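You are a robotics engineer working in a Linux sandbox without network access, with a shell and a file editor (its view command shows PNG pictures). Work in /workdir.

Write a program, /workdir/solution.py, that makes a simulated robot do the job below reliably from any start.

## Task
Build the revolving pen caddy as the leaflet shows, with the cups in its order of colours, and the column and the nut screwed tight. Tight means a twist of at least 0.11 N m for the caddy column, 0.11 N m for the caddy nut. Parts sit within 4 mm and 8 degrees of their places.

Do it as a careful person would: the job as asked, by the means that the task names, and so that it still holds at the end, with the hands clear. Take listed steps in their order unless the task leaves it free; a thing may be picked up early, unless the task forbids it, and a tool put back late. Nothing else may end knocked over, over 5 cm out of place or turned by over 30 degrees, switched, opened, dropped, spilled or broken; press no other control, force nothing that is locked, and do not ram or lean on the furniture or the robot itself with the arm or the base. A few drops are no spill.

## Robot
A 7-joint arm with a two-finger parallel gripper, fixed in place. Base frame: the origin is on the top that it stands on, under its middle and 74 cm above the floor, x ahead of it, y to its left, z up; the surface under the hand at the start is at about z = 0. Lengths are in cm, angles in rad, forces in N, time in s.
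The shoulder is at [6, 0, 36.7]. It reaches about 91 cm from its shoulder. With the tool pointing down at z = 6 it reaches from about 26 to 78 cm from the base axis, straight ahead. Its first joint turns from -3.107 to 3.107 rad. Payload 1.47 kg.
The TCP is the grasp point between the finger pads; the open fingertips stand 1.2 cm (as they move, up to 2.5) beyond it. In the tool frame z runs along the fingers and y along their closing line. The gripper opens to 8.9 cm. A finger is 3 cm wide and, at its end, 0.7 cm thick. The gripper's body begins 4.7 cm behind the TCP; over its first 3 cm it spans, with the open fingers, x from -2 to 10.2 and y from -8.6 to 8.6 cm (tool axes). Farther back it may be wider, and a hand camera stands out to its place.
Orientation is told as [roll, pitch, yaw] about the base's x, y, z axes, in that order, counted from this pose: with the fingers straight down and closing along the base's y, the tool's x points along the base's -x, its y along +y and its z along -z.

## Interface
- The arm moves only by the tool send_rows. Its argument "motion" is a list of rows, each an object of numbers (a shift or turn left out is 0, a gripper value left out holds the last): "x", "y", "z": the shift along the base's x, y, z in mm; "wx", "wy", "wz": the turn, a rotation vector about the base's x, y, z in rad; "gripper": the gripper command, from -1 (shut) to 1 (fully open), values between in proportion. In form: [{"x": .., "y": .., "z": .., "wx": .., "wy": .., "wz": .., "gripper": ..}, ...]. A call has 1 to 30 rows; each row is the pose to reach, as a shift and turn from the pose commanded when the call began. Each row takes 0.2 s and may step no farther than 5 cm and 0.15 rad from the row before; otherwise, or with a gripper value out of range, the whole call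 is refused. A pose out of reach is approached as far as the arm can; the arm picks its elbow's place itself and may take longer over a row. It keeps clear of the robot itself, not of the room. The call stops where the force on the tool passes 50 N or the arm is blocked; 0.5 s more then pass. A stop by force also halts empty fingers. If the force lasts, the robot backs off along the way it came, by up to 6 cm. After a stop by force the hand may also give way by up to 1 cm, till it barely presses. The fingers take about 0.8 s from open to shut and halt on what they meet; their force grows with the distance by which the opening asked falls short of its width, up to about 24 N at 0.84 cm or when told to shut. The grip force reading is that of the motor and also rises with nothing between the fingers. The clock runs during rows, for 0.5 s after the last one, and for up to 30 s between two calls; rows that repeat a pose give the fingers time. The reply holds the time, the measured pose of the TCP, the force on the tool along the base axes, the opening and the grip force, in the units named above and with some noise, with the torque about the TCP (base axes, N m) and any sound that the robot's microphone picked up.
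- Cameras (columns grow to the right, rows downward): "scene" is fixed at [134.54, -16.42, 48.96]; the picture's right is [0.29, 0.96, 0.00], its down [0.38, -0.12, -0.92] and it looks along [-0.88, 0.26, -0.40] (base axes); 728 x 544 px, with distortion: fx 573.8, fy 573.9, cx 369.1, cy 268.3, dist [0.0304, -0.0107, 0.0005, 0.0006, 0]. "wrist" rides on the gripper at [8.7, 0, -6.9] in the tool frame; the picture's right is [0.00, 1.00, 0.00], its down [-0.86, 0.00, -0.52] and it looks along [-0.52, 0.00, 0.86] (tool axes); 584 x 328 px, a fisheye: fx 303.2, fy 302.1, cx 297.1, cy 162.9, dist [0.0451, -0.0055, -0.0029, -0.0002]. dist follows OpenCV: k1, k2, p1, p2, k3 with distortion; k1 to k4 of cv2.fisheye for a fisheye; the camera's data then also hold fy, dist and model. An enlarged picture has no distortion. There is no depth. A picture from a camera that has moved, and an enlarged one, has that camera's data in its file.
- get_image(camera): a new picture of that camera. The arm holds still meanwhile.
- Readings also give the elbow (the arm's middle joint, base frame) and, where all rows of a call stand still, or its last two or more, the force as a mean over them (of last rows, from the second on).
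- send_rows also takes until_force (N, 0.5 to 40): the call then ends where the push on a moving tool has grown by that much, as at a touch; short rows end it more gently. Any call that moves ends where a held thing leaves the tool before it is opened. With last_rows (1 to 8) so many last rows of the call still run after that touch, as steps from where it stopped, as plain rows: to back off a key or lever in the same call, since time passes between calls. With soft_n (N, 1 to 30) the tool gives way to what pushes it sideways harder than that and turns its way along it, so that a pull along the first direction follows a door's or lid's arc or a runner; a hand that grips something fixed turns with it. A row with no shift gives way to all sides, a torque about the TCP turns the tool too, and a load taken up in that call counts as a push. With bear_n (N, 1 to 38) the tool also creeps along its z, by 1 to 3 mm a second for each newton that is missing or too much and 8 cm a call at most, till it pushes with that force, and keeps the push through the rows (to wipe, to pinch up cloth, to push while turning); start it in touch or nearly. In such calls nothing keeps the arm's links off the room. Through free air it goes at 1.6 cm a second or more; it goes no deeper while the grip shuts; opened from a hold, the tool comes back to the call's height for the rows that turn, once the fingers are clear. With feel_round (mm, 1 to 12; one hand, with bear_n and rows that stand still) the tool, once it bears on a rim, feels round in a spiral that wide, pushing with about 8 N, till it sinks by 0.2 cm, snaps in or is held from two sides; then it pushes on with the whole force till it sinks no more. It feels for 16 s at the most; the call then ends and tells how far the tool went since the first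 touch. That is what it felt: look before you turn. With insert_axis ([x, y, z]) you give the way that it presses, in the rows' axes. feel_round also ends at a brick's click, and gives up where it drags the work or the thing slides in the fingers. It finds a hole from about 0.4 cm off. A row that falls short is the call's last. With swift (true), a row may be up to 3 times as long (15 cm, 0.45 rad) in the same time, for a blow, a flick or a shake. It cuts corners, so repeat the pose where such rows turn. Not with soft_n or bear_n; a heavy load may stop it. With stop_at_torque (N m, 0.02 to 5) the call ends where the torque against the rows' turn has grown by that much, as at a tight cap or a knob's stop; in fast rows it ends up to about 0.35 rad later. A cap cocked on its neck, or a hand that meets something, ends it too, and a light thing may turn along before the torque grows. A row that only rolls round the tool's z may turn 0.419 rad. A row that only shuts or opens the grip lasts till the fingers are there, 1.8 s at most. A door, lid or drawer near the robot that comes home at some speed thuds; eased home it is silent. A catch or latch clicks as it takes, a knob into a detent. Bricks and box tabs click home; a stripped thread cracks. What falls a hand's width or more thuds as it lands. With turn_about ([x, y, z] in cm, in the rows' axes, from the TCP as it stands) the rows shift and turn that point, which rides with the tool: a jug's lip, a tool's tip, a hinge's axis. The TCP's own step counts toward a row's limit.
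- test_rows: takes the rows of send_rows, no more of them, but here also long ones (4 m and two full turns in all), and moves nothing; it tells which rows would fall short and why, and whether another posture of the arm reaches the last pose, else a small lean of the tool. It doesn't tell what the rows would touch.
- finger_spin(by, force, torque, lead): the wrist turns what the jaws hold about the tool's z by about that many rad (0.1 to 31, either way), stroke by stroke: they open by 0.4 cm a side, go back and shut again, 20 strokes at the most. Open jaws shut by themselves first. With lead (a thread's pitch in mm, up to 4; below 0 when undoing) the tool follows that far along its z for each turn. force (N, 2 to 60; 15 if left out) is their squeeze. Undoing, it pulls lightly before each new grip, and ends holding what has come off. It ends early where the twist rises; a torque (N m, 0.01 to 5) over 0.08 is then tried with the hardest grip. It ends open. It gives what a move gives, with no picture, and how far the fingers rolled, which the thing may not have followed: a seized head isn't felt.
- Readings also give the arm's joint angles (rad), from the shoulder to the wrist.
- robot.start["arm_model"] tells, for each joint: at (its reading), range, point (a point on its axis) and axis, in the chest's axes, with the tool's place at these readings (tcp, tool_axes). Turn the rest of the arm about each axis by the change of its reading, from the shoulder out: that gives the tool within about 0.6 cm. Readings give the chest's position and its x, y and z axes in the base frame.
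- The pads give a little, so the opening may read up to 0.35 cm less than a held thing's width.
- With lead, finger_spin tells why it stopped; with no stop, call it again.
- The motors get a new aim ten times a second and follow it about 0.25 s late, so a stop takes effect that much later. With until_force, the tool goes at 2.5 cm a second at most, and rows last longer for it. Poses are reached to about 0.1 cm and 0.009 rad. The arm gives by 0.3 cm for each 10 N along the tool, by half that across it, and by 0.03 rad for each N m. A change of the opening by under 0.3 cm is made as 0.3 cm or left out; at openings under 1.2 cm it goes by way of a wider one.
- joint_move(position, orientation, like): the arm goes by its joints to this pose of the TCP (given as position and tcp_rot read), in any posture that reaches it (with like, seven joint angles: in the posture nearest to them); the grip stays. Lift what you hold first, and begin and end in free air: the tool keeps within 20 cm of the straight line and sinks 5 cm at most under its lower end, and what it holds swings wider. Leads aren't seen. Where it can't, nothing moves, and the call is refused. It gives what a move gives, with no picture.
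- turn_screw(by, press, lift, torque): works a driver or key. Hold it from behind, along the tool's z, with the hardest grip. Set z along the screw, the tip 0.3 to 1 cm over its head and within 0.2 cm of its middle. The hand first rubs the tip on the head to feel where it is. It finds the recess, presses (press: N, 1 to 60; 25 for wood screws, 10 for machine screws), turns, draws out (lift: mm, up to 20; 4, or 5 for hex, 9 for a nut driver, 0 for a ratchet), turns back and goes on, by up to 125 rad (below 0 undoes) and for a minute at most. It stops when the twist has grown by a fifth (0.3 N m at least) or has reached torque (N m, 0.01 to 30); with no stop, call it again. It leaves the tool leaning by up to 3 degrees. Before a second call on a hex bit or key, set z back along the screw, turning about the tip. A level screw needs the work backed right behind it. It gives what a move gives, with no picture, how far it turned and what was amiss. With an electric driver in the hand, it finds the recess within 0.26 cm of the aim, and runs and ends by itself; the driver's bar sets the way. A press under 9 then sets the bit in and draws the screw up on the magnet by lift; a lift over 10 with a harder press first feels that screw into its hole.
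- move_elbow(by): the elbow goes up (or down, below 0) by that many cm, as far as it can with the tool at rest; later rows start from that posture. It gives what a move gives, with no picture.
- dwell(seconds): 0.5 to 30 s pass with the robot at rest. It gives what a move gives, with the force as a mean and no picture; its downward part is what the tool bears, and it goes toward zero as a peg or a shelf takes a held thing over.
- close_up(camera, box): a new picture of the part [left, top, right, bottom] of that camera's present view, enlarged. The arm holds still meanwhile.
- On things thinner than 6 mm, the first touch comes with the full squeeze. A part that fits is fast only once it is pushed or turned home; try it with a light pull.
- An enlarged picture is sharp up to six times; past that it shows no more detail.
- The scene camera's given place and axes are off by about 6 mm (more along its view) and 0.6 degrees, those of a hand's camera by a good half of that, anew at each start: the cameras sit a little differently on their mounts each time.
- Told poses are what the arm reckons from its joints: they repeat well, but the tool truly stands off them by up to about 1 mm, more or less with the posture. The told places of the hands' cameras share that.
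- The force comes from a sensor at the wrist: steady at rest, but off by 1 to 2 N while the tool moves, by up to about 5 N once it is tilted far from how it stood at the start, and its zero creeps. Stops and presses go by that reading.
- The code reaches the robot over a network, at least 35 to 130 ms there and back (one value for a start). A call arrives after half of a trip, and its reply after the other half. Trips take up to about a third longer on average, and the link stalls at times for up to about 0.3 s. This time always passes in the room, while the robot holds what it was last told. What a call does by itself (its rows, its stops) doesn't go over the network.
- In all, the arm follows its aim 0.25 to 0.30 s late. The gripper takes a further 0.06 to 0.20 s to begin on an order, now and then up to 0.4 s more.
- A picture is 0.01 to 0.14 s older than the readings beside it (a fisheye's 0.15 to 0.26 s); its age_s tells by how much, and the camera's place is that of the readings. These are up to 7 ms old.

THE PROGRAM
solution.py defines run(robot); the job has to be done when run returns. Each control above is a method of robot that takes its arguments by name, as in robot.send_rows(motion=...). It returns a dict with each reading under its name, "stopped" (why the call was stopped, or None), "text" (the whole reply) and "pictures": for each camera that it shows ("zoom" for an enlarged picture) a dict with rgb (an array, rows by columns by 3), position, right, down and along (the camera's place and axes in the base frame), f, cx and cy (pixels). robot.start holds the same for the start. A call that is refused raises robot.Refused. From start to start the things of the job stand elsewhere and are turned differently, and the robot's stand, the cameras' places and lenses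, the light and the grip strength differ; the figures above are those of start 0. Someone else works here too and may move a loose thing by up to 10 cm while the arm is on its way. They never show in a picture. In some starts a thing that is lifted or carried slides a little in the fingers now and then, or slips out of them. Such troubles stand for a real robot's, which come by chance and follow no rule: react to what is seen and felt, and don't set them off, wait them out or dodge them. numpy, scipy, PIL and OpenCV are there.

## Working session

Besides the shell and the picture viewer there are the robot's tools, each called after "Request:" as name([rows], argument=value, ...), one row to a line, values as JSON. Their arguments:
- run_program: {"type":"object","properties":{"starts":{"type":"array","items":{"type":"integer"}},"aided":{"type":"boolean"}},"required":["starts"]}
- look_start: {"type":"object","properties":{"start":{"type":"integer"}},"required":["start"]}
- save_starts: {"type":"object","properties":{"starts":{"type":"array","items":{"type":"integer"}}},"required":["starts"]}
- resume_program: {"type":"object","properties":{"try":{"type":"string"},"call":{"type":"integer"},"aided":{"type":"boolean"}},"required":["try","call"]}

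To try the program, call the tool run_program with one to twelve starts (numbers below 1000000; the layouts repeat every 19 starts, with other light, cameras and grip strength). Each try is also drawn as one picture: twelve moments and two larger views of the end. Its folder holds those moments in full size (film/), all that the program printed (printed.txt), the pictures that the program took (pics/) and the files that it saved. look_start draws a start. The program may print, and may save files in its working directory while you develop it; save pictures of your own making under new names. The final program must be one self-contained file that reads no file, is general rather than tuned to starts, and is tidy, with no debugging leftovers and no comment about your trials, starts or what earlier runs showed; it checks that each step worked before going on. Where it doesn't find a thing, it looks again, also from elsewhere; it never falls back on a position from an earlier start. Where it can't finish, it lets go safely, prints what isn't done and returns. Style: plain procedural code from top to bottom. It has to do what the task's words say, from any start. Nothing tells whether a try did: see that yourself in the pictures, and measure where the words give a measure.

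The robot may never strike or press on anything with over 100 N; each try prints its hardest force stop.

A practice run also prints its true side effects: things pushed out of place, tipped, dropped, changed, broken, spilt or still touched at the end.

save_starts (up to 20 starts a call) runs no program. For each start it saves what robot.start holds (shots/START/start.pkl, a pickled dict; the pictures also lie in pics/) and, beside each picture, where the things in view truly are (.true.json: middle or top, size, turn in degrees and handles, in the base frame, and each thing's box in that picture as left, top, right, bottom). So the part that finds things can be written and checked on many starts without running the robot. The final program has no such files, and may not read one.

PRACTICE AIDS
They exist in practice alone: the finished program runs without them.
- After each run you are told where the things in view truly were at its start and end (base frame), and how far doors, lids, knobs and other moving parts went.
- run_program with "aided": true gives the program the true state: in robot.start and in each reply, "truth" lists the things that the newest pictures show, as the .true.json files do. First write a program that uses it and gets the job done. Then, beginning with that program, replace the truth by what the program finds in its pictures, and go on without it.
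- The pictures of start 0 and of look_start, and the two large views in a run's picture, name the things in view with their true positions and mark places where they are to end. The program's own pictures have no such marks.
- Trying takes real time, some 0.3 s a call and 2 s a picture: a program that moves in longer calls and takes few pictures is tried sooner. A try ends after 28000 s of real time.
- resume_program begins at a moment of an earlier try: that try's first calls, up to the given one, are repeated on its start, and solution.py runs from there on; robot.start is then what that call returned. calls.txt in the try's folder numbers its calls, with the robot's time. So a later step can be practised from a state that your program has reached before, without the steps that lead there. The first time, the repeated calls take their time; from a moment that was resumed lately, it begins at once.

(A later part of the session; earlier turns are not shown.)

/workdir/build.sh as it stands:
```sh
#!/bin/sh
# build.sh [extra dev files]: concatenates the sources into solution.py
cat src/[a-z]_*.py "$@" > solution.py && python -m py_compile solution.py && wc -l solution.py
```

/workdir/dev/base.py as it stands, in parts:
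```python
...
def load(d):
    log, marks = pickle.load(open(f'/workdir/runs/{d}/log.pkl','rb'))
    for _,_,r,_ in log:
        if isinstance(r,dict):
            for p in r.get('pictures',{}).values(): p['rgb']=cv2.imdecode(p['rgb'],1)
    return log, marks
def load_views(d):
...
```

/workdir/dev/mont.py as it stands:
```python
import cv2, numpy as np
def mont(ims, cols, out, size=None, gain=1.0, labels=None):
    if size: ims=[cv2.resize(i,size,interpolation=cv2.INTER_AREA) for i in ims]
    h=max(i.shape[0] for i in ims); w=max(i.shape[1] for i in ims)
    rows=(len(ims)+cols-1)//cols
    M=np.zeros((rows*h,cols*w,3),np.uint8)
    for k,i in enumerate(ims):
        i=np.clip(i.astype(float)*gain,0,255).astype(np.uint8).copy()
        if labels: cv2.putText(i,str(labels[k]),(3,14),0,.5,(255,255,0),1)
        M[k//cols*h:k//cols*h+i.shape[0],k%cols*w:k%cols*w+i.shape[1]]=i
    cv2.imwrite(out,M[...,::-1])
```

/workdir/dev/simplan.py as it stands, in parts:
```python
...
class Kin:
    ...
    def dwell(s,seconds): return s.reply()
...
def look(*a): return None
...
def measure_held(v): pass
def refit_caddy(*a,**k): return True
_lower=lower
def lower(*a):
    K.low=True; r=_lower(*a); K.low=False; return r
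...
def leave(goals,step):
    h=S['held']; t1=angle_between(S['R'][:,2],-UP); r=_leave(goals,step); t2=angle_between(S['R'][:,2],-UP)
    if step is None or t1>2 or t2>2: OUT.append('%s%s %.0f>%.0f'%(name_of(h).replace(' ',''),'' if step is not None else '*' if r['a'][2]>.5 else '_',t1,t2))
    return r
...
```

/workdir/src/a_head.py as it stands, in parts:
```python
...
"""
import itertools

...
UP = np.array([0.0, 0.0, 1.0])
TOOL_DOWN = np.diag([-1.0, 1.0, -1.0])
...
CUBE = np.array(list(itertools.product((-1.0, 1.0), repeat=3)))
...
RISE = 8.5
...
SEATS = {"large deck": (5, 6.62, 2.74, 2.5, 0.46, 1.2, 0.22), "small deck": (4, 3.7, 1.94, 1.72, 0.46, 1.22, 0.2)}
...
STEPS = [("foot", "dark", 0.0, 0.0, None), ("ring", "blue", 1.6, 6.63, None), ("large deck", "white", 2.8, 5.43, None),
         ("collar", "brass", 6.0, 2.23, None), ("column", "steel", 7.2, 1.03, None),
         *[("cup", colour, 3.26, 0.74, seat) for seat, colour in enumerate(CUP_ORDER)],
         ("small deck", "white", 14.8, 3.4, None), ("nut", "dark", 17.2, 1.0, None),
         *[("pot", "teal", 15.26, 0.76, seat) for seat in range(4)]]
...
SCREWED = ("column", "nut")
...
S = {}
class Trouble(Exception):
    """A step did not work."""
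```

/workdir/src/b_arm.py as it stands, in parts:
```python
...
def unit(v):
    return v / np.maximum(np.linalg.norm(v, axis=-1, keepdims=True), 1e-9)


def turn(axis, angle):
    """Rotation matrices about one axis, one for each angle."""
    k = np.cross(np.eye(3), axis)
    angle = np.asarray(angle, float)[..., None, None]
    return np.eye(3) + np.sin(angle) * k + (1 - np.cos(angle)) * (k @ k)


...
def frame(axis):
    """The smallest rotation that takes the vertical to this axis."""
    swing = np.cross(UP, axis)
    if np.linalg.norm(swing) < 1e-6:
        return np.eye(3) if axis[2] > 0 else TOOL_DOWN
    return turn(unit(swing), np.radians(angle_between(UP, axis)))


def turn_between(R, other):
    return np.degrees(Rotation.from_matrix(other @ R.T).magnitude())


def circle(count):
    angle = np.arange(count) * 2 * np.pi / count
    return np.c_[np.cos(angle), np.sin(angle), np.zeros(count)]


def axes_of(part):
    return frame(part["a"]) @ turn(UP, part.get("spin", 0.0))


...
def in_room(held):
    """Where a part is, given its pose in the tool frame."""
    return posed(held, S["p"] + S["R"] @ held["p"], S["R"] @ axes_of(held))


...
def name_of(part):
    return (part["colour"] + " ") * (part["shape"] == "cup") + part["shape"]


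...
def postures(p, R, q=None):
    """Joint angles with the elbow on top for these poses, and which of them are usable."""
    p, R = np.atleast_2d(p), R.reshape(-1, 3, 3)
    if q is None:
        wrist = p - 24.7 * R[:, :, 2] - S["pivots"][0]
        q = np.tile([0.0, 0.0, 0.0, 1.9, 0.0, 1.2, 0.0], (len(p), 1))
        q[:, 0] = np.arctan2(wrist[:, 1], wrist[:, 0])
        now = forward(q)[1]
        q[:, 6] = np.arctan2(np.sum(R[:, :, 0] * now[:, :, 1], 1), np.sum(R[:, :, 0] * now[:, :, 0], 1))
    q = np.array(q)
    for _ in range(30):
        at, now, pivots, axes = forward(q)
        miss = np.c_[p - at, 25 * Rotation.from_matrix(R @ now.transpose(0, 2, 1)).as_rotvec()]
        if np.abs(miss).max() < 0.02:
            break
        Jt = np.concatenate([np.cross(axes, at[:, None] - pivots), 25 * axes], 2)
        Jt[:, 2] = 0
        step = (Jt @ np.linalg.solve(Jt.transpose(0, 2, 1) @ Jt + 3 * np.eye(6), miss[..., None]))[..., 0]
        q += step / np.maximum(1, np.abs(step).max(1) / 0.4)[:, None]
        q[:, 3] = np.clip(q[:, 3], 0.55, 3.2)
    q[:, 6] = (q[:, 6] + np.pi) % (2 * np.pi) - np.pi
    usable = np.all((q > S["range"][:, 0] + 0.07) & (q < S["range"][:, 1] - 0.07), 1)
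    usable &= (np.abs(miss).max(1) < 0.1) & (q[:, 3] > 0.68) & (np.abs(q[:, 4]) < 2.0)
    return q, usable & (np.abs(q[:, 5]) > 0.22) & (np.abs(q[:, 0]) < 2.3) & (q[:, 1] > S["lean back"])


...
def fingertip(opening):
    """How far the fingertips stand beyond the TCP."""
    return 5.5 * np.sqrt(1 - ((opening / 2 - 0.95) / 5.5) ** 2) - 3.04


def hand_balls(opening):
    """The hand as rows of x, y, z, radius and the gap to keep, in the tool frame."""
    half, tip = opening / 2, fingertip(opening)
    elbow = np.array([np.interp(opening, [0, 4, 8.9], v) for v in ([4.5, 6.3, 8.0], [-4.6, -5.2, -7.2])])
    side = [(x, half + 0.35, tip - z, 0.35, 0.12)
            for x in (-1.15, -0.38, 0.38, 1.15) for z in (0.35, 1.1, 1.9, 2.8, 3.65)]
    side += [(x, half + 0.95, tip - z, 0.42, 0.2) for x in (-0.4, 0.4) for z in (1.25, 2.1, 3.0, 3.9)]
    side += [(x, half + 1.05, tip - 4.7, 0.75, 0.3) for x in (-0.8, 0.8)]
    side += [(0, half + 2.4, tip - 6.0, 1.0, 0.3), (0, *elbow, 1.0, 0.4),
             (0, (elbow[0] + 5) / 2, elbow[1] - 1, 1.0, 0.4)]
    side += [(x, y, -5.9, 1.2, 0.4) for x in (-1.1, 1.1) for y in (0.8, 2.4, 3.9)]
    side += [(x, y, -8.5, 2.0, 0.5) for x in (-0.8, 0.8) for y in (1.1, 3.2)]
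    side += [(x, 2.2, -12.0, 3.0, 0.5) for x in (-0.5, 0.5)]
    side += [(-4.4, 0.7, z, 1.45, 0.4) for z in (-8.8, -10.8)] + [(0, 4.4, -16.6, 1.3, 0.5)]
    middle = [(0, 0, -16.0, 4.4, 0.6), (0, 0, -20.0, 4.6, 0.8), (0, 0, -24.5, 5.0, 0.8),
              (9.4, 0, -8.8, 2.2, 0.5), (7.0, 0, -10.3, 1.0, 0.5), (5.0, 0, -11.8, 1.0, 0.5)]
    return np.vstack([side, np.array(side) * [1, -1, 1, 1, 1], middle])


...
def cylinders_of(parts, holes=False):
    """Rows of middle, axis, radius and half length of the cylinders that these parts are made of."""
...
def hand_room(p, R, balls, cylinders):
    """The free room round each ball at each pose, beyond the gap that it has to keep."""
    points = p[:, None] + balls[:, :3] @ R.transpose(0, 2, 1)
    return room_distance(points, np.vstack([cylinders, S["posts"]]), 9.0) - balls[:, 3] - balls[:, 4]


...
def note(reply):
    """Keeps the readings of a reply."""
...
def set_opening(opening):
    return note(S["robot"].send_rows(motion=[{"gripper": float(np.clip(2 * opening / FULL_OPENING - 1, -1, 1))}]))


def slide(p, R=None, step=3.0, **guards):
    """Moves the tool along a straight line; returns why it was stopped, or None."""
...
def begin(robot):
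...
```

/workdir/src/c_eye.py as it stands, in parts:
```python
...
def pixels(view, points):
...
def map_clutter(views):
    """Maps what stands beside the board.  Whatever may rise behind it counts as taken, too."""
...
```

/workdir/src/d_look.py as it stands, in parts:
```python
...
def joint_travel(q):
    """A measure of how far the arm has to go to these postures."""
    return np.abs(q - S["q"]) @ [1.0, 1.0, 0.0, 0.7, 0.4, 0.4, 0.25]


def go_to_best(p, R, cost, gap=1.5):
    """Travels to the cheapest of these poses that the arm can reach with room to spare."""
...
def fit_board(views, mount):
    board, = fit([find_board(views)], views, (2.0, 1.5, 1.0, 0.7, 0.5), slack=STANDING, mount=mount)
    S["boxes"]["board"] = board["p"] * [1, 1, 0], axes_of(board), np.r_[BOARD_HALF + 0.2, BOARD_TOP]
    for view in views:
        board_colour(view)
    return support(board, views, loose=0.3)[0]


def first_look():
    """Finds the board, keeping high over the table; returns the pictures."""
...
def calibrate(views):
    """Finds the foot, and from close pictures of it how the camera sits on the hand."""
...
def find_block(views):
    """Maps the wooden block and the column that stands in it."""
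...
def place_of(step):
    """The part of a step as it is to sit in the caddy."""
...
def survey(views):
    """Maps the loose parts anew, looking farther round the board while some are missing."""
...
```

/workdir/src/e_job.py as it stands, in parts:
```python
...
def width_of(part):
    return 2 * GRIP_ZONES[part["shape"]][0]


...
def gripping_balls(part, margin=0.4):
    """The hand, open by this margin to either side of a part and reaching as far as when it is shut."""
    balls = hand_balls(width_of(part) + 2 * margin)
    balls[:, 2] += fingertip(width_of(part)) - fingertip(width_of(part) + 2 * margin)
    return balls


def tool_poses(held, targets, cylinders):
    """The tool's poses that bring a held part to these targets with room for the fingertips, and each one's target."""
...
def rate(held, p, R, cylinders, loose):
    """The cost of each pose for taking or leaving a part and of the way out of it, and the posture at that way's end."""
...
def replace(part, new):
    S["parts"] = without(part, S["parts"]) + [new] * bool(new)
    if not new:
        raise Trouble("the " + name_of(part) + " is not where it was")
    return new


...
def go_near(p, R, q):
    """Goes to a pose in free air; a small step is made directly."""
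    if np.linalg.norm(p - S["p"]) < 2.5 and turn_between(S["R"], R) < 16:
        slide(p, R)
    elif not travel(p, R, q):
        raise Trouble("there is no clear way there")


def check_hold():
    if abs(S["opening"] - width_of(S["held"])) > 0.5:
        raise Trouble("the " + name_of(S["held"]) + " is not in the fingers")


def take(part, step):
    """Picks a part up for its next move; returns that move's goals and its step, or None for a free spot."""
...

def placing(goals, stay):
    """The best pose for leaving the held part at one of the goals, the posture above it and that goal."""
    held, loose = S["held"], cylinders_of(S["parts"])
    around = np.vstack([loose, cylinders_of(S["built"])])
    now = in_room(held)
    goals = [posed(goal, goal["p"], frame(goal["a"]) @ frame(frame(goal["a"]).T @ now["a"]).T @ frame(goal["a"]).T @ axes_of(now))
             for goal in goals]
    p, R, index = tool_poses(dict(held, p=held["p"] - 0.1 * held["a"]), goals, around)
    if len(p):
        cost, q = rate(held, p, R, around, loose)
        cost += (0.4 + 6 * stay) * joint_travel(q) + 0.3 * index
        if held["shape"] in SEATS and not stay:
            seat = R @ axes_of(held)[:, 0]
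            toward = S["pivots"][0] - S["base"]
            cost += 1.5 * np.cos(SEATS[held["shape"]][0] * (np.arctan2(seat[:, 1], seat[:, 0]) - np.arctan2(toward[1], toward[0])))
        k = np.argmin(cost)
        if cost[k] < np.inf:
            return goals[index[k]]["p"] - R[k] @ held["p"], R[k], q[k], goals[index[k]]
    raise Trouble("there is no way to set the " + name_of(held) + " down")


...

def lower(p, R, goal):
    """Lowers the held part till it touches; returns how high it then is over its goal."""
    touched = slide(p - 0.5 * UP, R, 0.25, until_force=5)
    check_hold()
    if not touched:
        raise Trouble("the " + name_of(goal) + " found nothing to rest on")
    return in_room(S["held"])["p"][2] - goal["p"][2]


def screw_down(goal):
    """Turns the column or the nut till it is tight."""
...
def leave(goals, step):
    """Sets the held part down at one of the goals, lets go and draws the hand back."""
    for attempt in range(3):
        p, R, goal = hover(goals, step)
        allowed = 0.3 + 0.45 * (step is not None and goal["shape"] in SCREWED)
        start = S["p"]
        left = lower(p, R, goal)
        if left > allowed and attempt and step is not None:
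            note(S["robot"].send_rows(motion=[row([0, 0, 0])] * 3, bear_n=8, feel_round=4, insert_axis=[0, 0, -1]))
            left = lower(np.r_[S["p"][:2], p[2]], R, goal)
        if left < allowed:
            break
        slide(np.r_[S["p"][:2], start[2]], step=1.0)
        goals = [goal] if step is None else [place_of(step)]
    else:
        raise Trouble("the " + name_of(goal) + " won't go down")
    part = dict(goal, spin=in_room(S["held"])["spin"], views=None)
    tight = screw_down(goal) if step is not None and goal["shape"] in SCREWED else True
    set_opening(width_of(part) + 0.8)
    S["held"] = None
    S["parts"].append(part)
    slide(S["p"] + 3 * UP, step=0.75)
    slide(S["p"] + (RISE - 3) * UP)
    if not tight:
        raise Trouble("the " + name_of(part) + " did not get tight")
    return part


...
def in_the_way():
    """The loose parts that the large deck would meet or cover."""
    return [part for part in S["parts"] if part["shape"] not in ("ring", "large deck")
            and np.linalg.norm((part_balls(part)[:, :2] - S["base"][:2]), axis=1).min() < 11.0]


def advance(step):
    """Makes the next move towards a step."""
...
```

```bash
cd /workdir && python - <<'E'
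s=open('src/b_arm.py').read()
s=s.replace('''    k = np.cross(np.eye(3), axis)
''','''    k = np.array([[0, -axis[2], axis[1]], [axis[2], 0, -axis[0]], [-axis[1], axis[0], 0]])
''')
s=s.replace('''    swing = np.cross(UP, axis)
''','''    swing = np.array([-axis[1], axis[0], 0.0])
''')
s=s.replace('''        Jt[:, 2] = 0
        step = (Jt @ np.linalg.solve(Jt.transpose(0, 2, 1) @ Jt + 3 * np.eye(6), miss[..., None]))[..., 0]
''','''        eased = Jt * np.array([1, 1, 0.05, 1, 1, 1, 1])[:, None]
        step = (eased @ np.linalg.solve(Jt.transpose(0, 2, 1) @ eased + 2 * np.eye(6), miss[..., None]))[..., 0]
''')
s=s.replace("(np.abs(q[:, 5]) > 0.22) & ","(np.abs(q[:, 2]) < 0.5) & ")
s=s.replace('''def hand_balls(opening):''','''@functools.lru_cache(maxsize=64)
def hand_balls(opening):''')
open('src/b_arm.py','w').write(s)
s=open('src/a_head.py').read()
s=s.replace("import itertools","import functools\nimport itertools")
open('src/a_head.py','w').write(s)
s=open('src/e_job.py').read()
s=s.replace('''    balls = hand_balls(width_of(part) + 2 * margin)
    balls[:, 2] += fingertip(width_of(part)) - fingertip(width_of(part) + 2 * margin)
    return balls
''','''    opening = width_of(part) + 2 * margin
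    return hand_balls(opening) + [0, 0, fingertip(width_of(part)) - fingertip(opening), 0, 0]
''')
a=s.index('def placing('); b=s.index('def lower(')
s=s[:a]+'''def placing(goals):
    """The best pose for leaving the held part at one of the goals, the posture above it and that goal."""
    held, loose = S["held"], cylinders_of(S["parts"])
    around = np.vstack([loose, cylinders_of(S["built"])])
    p, R, index = tool_poses(dict(held, p=held["p"] - 0.1 * held["a"]), goals, around)
    if len(p):
        cost, q = rate(held, p, R, around, loose)
        cost += 0.4 * joint_travel(q) + 0.3 * index
        if held["shape"] in SEATS:
            x, y, _ = (R @ axes_of(held)[:, 0]).T
            toward = S["pivots"][0] - S["base"]
            cost += 1.5 * np.cos(SEATS[held["shape"]][0] * (np.arctan2(y, x) - np.arctan2(toward[1], toward[0])))
        k = np.argmin(cost)
        if cost[k] < np.inf:
            return goals[index[k]]["p"] - R[k] @ held["p"], R[k], q[k], goals[index[k]]
    raise Trouble("there is no way to set the " + name_of(held) + " down")


def go_over(goals):
    """Carries the held part to above one of the goals; returns that goal."""
    p, R, q, goal = placing(goals)
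    go_near(p + RISE * UP, R, q)
    check_hold()
    return goal


def aligned(goal):
    """The tool's pose that puts the held part at a goal with the least turn."""
    axes = frame(goal["a"])
    R = axes @ frame(S["R"] @ S["held"]["a"] @ axes).T @ axes.T @ S["R"]
    return goal["p"] - R @ S["held"]["p"], R


def hover(goal, step):
    """Brings the held part exactly over its goal, by a picture of both; returns the goal as seen there."""
    height = 1.3 + (0 if step is None else STEPS[step][3])
    for _ in range(4):
        p, R = aligned(goal)
        if slide(p + height * UP, R, 0.5, until_force=5):
            raise Trouble("something is in the way of the " + name_of(goal))
        view = look(S["p"] + S["R"] @ [0, 0, 4], 9.0)
        check_hold()
        measure_held(view)
        if step is not None:
            if not refit_caddy([view], goal["p"][2], [in_room(S["held"])]):
                raise Trouble("the caddy is not where it was")
            goal = place_of(step)
        p, R = aligned(goal)
        room = hand_room(p[None], R[None], gripping_balls(goal), cylinders_of(S["parts"] + S["built"])).min()
        if room < -0.25 or turn_between(S["R"], R) > 12:
            slide(S["p"] + (RISE - height) * UP, step=1.5)
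            goal = go_over([goal])
        elif np.linalg.norm(p + height * UP - S["p"]) < 0.7:
            slide(p + height * UP, R)
            return goal
    raise Trouble("the " + name_of(goal) + " won't come to rest in the fingers")


'''+s[b:]
s=s.replace('''def lower(p, R, goal):
    """Lowers the held part till it touches; returns how high it then is over its goal."""
    touched = slide(p - 0.5 * UP, R, 0.25, until_force=5)
''','''def height_over(goal):
    return in_room(S["held"])["p"][2] - goal["p"][2]


def lower(goal):
    """Lowers the held part till it touches; returns how high it then is over its goal."""
    touched = slide(S["p"] - (height_over(goal) + 0.5) * UP, step=0.25, until_force=5)
''').replace('''    return in_room(S["held"])["p"][2] - goal["p"][2]


def screw''','''    return height_over(goal)


def screw''')
s=s.replace('''    for attempt in range(3):
        p, R, goal = hover(goals, step)
        allowed = 0.3 + 0.45 * (step is not None and goal["shape"] in SCREWED)
        start = S["p"]
        left = lower(p, R, goal)
''','''    goal = go_over(goals)
    allowed = 0.3 + 0.45 * (step is not None and goal["shape"] in SCREWED)
    for attempt in range(3):
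        goal = hover(goal, step)
        start, left = S["p"], lower(goal)
''').replace("lower(np.r_[S[\"p\"][:2], p[2]], R, goal)","lower(goal)").replace('''        goals = [goal] if step is None else [place_of(step)]
''','')
open('src/e_job.py','w').write(s)
E
(timeout 500 python dev/simplan.py 1 6 17 > /tmp/o1.txt 2>&1 &  timeout 500 python dev/simplan.py 5 9 14 > /tmp/o2.txt 2>&1; wait); cat /tmp/o1.txt /tmp/o2.txt
```

```text
1 cpu 41 moves 44 leaf 9.4 pot* 0>0; greencup_ 2>0; greencup* 35>55; !!there is no clear way there; !!there is no clear way there; nut* 35>55
6 cpu 29 moves 47 leaf 12.0 ring 8>8; pot* 0>0; pot* 0>0; nut* 45>45; collar* 25>25; bluecup 21>21; orangecup 21>21; !!there is no clear way there
17 cpu 96 moves 35 leaf 7.2 ring 7>14; yellowcup* 0>0; bluecup 14>14; redcup* 25>25; orangecup 14>14; nut_ 22>0; nut_ 0>0; nut_ 0>0; nut_ 0>0; nut_ 0>0; nut_ 0>0; nut_ 0>0; nut_ 0>0; nut_ 0>0; nut_ 0>0; nut_ 0>0; nut_ 0>0
5 cpu 140 moves 18 leaf 11.4 ring 18>0; collar* 0>0; orangecup* 0>0; largedeck* 0>0; largedeck* 0>0; largedeck* 0>0; largedeck* 0>0; largedeck* 0>0; largedeck* 0>0; largedeck* 0>0; largedeck* 0>0; largedeck* 0>0; largedeck* 0>0; largedeck* 0>0; largedeck* 0>0; largedeck* 0>0; largedeck* 0>0; largedeck* 0>0; largedeck* 0>0; largedeck* 0>0; largedeck* 0>0; largedeck* 0>0; largedeck* 0>0; largedeck* 0>0
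9 cpu 52 moves 57 leaf 5.3 yellowcup* 0>0; pot* 0>0; largedeck 8>8; collar* 33>55; greencup 21>21; nut* 36>55; pot* 35>55; pot* 35>55
14 cpu 38 moves 53 leaf 99 ring 21>21; greencup* 0>0; orangecup* 0>0; largedeck 8>8; nut_ 40>30; nut* 45>45; pot 8>8; pot 19>0
```

```bash
cd /workdir && cat > dev/t23.py <<'E'
exec(open('dev/base.py').read())
ims=[]
for s in (5,11):
    V,G,T=load_views(f'009_start{s}'); fit_board(V,True)
    m,A,h=S['boxes']['stand']; print(s,G['caddy foot'][0]['centre'])
    vs=sorted(V,key=lambda v:np.linalg.norm(pixels(v,np.array([14,21,10.]))-[292,130]))[:3]
    for v in vs:
        im=cv2.resize(np.clip(v['rgb']*1.6,0,255).astype(np.uint8),None,fx=1.4,fy=1.4)
        for a in CUBE:
            for b in CUBE:
                if np.abs(a-b).sum()==2:
                    for u in pixels(v,m+h*(a+(b-a)*np.linspace(0,1,25)[:,None]))*1.4: cv2.circle(im,tuple(int(x) for x in np.clip(u,-999,9999)),1,(255,0,255) if a[2]>0 else (0,255,0),-1)
        ims.append(im)
mont(ims,2,'dev/a.png')
E
python dev/t23.py
```

```text
5 [18.7, 25.8, 5.0]
11 [18.7, 25.8, 5.0]
```

View /workdir/dev/a.png

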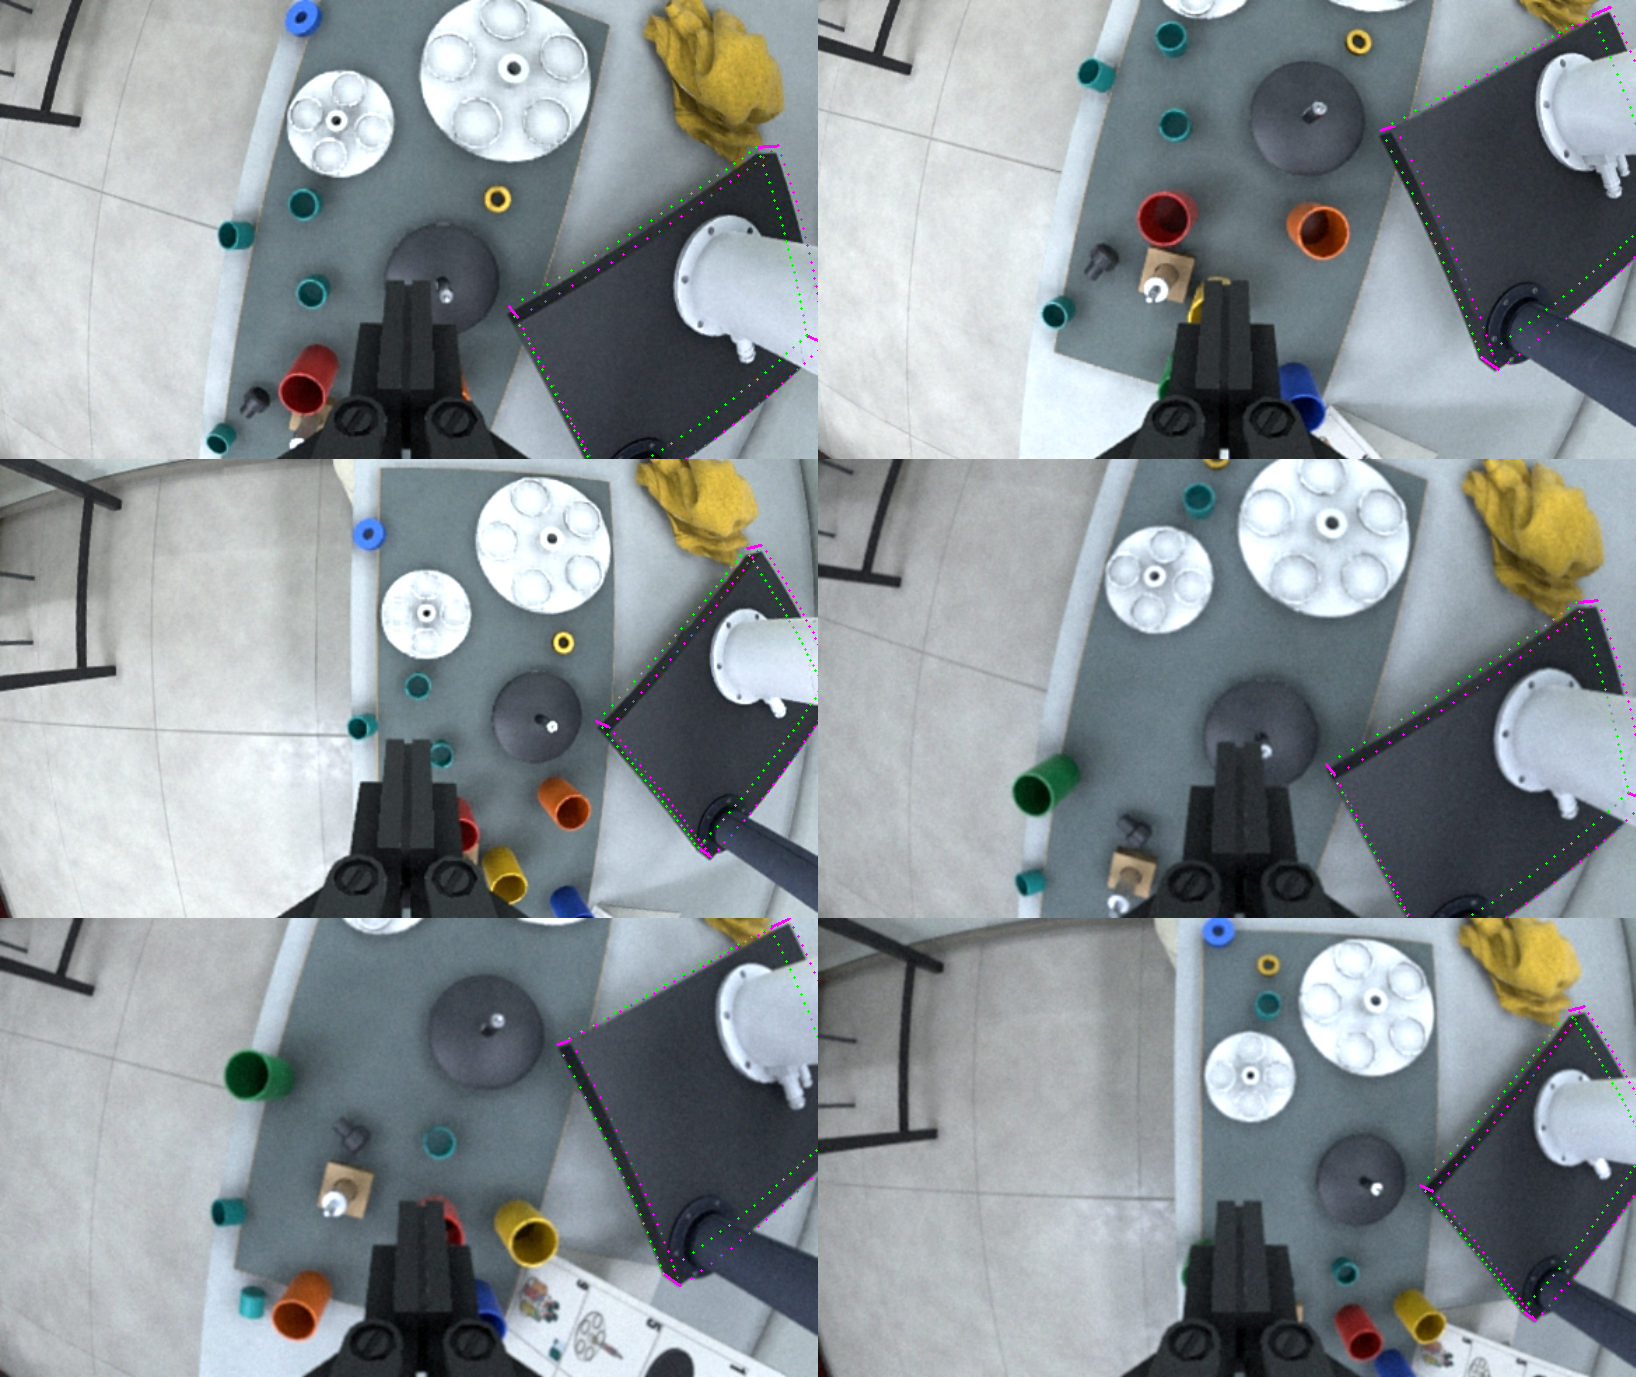

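```bash
cd /workdir && cat > dev/e7.py <<'E'

def run(robot):
    begin(robot); S['done']=set()
    def truth(name):
        for n,kw,r,_ in robot.log[::-1]:
            for t in (r.get('truth',[]) if isinstance(r,dict) else []):
                if t['name']==name: return t
    views = first_look(); map_clutter(views); calibrate(views); find_block(views); survey(views); map_clutter(views)
    print([(name_of(p), p['p'].round(1).tolist()) for p in S['parts']][:3], len(S['parts']), S['base'])
    if robot.start['position'][0] == START5:
        away = unit((S['base']-[14,21,0])*[1,1,0])
        set_opening(3.5)
        R = turn(UP, np.arange(12)*np.pi/6) @ TOOL_DOWN
        p = np.tile(S['base']+15*UP,(12,1))
        print(go_to_best(p,R,np.abs(R[:,:,0]@away-1)*3))
        print(slide(S['base']+7.0*UP,None,.5,until_force=5)); set_opening(0); print(S['opening'])
        r=note(robot.dwell(seconds=1)); print(S['force'])
        for k in range(3):
            print(slide(S['p']+.4*UP,None,.2,until_force=15)); r=note(robot.dwell(seconds=1)); print(S['force'],S['p'])
        look(); print(truth('caddy foot'))
        print(slide(S['p']+2*away,None,.3,until_force=12)); r=note(robot.dwell(seconds=1)); print(S['force'],S['p'])
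        print(slide(S['p']-2*UP,None,.2,until_force=8)); set_opening(3.5); slide(S['p']+8*UP); look(); print(truth('caddy foot'))
    else:
        advance(1)
        for p in in_the_way(): leave(*take(p,None))
        del S['boxes']['stand']; S['posts']=S['posts'][:1]
        advance(2); print('deck on', S['done'])
E
python - <<'E'
import pickle
print([pickle.load(open(f'/workdir/shots/{s}/start.pkl','rb'))['position'] for s in (5,11)])
open('/workdir/dev/e7.py','a').write('START5=%r\n'%pickle.load(open('/workdir/shots/5/start.pkl','rb'))['position'][0])
E
./build.sh dev/e7.py dev/tail.py
```

```text
[[17.09, 48.86, 35.88], [11.14, 35.55, 29.47]]
1577 solution.py
```

Request:
run_program(starts=[5,11], aided=true)

```text
start 5: the program ran to its end; ended at 103 s after 68 calls; force stops 0; side effects: none; picture: runs/010_start5/film.png
truly, at the start (base frame, cm): bearing ring middle [51.6, 24.7, 1.2], turned 40.0 degrees; large deck middle [34.6, 8.5, 2.5], turned 135.0 degrees; brass collar middle [23.5, 16.3, 1.4], turned 7.0 degrees; small deck middle [38.9, 26.9, 2.1], turned 135.0 degrees; red pen cup middle [16.9, 43.1, 4.9], turned 66.0 degrees; yellow pen cup middle [6.5, 43.8, 4.9], turned 14.0 degrees; green pen cup middle [1.3, 50.6, 4.9], turned 2.0 degrees; blue pen cup middle [-6.7, 41.4, 4.9], turned 135.0 degrees; orange pen cup middle [8.7, 31.2, 4.9], turned -64.0 degrees; clip pot middle [13.9, 60.3, 2.4], turned -41.0 degrees; clip pot middle [34.2, 43.0, 1.9], turned 69.0 degrees; clip pot middle [33.1, 34.1, 2.4], turned 35.0 degrees; clip pot middle [24.7, 38.3, 2.4], turned 134.0 degrees; caddy column middle [11.6, 47.0, 6.8], turned 135.0 degrees; caddy nut middle [16.3, 52.8, 2.4], turned -161.0 degrees; caddy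 kit board middle [22.3, 29.4, 1.5], turned 135.0 degrees
truly, at the end (base frame, cm): bearing ring middle [51.6, 24.7, 1.2], turned 40.0 degrees; large deck middle [34.6, 8.5, 2.5], turned 135.0 degrees; brass collar middle [23.5, 16.3, 1.4], turned 7.0 degrees; small deck middle [38.9, 26.9, 2.1], turned 135.0 degrees; red pen cup middle [16.9, 43.1, 4.9], turned 66.0 degrees; yellow pen cup middle [6.5, 43.8, 4.9], turned 14.0 degrees; green pen cup middle [1.3, 50.6, 4.9], turned 2.0 degrees; blue pen cup middle [-6.7, 41.4, 4.9], turned 135.0 degrees; orange pen cup middle [8.7, 31.2, 4.9], turned -64.0 degrees; clip pot middle [13.9, 60.3, 2.4], turned -41.0 degrees; clip pot middle [34.2, 43.0, 1.9], turned 69.0 degrees; clip pot middle [33.1, 34.1, 2.4], turned 35.0 degrees; clip pot middle [24.7, 38.3, 2.4], turned 134.0 degrees; caddy column middle [11.6, 47.0, 6.8], turned 135.0 degrees; caddy nut middle [16.3, 52.8, 2.4], turned -161.0 degrees; caddy foot middle [20.0, 27.3, 5.0], turned 137.0 degrees
[('column', [11.7, 47.1, 1.3]), ('blue cup', [-6.7, 41.5, 0.9]), ('green cup', [1.3, 50.6, 0.9])] 15 [18.68116616 25.94325966  0.9       ]
True
None
1.4
[ 2.6  -2.04  0.77]
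None
[  0.11  -0.21 -12.43] [18.69 25.94  7.96]
None
[  0.07  -0.49 -12.44] [18.69 25.99  8.32]
None
[  0.07  -0.58 -12.32] [18.74 25.95  8.72]
{'name': 'caddy foot', 'centre': [18.7, 25.8, 5.8], 'size': [12.4, 12.4, 8.2], 'yaw': 136.0, 'tilt': 0, 'foot_top_z': [1.7, 10.0]}
None
[  0.19  -0.46 -12.42] [20.11 27.4   9.1 ]
stopped in row 8: the force on the tool changed by as much as was asked; the commanded pose now lies on the row's line, as far along as the tool got
{'name': 'caddy foot', 'centre': [20.0, 27.3, 5.0], 'size': [12.4, 12.4, 8.2], 'yaw': 137.0, 'tilt': 0, 'foot_top_z': [0.9, 9.1]}
calls 69 cpu 13

start 11: the program ran to its end; ended at 201 s after 113 calls; force stops 0; side effects: caddy deck is still touched; picture: runs/010_start11/film.png
truly, at the start (base frame, cm): bearing ring middle [55.8, 15.9, 1.5], turned -145.0 degrees; large deck middle [34.6, 8.5, 2.5], turned 135.0 degrees; brass collar middle [47.7, 14.7, 1.4], turned -125.0 degrees; small deck middle [38.9, 26.9, 2.1], turned 135.0 degrees; red pen cup middle [4.1, 40.4, 4.9], turned -64.0 degrees; yellow pen cup middle [-0.9, 32.9, 4.9], turned -148.0 degrees; green pen cup middle [26.0, 48.1, 4.9], turned -87.0 degrees; blue pen cup middle [-6.7, 41.4, 4.9], turned 135.0 degrees; orange pen cup middle [3.4, 57.3, 4.9], turned 27.0 degrees; clip pot middle [43.7, 19.0, 2.4], turned 37.0 degrees; clip pot middle [16.0, 60.5, 2.0], turned -50.0 degrees; clip pot middle [11.2, 36.0, 2.4], turned -100.0 degrees; clip pot middle [5.3, 64.7, 1.6], turned 47.0 degrees; caddy column middle [11.6, 47.0, 6.8], turned 135.0 degrees; caddy nut middle [16.5, 43.6, 2.4], turned -31.0 degrees; caddy foot middle [18.7, 25.8, 5.0], turned 135.0 degrees
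truly, at the end (base frame, cm): bearing ring middle [18.7, 25.8, 3.1], turned -105.0 degrees; large deck middle [18.7, 25.8, 12.1], turned -158.0 degrees; brass collar middle [47.7, 14.7, 1.4], turned -125.0 degrees; small deck middle [38.9, 26.9, 2.1], turned 135.0 degrees; red pen cup middle [4.1, 40.4, 4.9], turned -64.0 degrees; yellow pen cup middle [-0.9, 32.9, 4.9], turned -148.0 degrees; green pen cup middle [26.0, 48.1, 4.9], turned -87.0 degrees; blue pen cup middle [-6.7, 41.4, 4.9], turned 135.0 degrees; orange pen cup middle [3.4, 57.3, 4.9], turned 27.0 degrees; clip pot middle [43.7, 19.0, 2.4], turned 37.0 degrees; clip pot middle [16.0, 60.5, 2.0], turned -50.0 degrees; clip pot middle [11.2, 36.0, 2.4], turned -100.0 degrees; clip pot middle [5.3, 64.7, 1.6], turned 47.0 degrees; caddy column middle [11.6, 47.0, 6.8], turned 135.0 degrees; caddy nut middle [16.6, 43.2, 2.4], turned -74.0 degrees; caddy foot middle [18.7, 25.8, 5.0], turned 135.0 degrees
[('column', [11.5, 46.8, 1.3]), ('blue cup', [-7.0, 40.8, -0.3]), ('red cup', [4.3, 40.0, -0.1])] 15 [18.70607159 25.66950108  0.9       ]
Traceback (most recent call last):
  File "solution.py", line 1568, in run
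    _run(rec)
    ~~~~^^^^^
  File "solution.py", line 1544, in run
    advance(2); print('deck on', S['done'])
    ~~~~~~~^^^
  File "solution.py", line 1463, in advance
    part = leave(goals, direct)
  File "solution.py", line 1406, in leave
    goal = hover(goal, step)
  File "solution.py", line 1358, in hover
    measure_held(view)
    ~~~~~~~~~~~~^^^^^^
  File "solution.py", line 1312, in measure_held
    raise Trouble("the " + name_of(part) + " is not to be made out in the fingers")
<run_path>.Trouble: the large deck is not to be made out in the fingers

calls 114 cpu 54
```

```bash
cd /workdir; ls; wc -l src/*; cat build.sh
```

```text
__pycache__
build.sh
dev
pics
runs
shots
solution.py
src
start0
   90 src/a_head.py
  332 src/b_arm.py
  435 src/c_eye.py
  225 src/d_look.py
  435 src/e_job.py
 1517 total
#!/bin/sh
# build.sh [extra dev files]: concatenates the sources into solution.py
cat src/[a-z]_*.py "$@" > solution.py && python -m py_compile solution.py && wc -l solution.py
```

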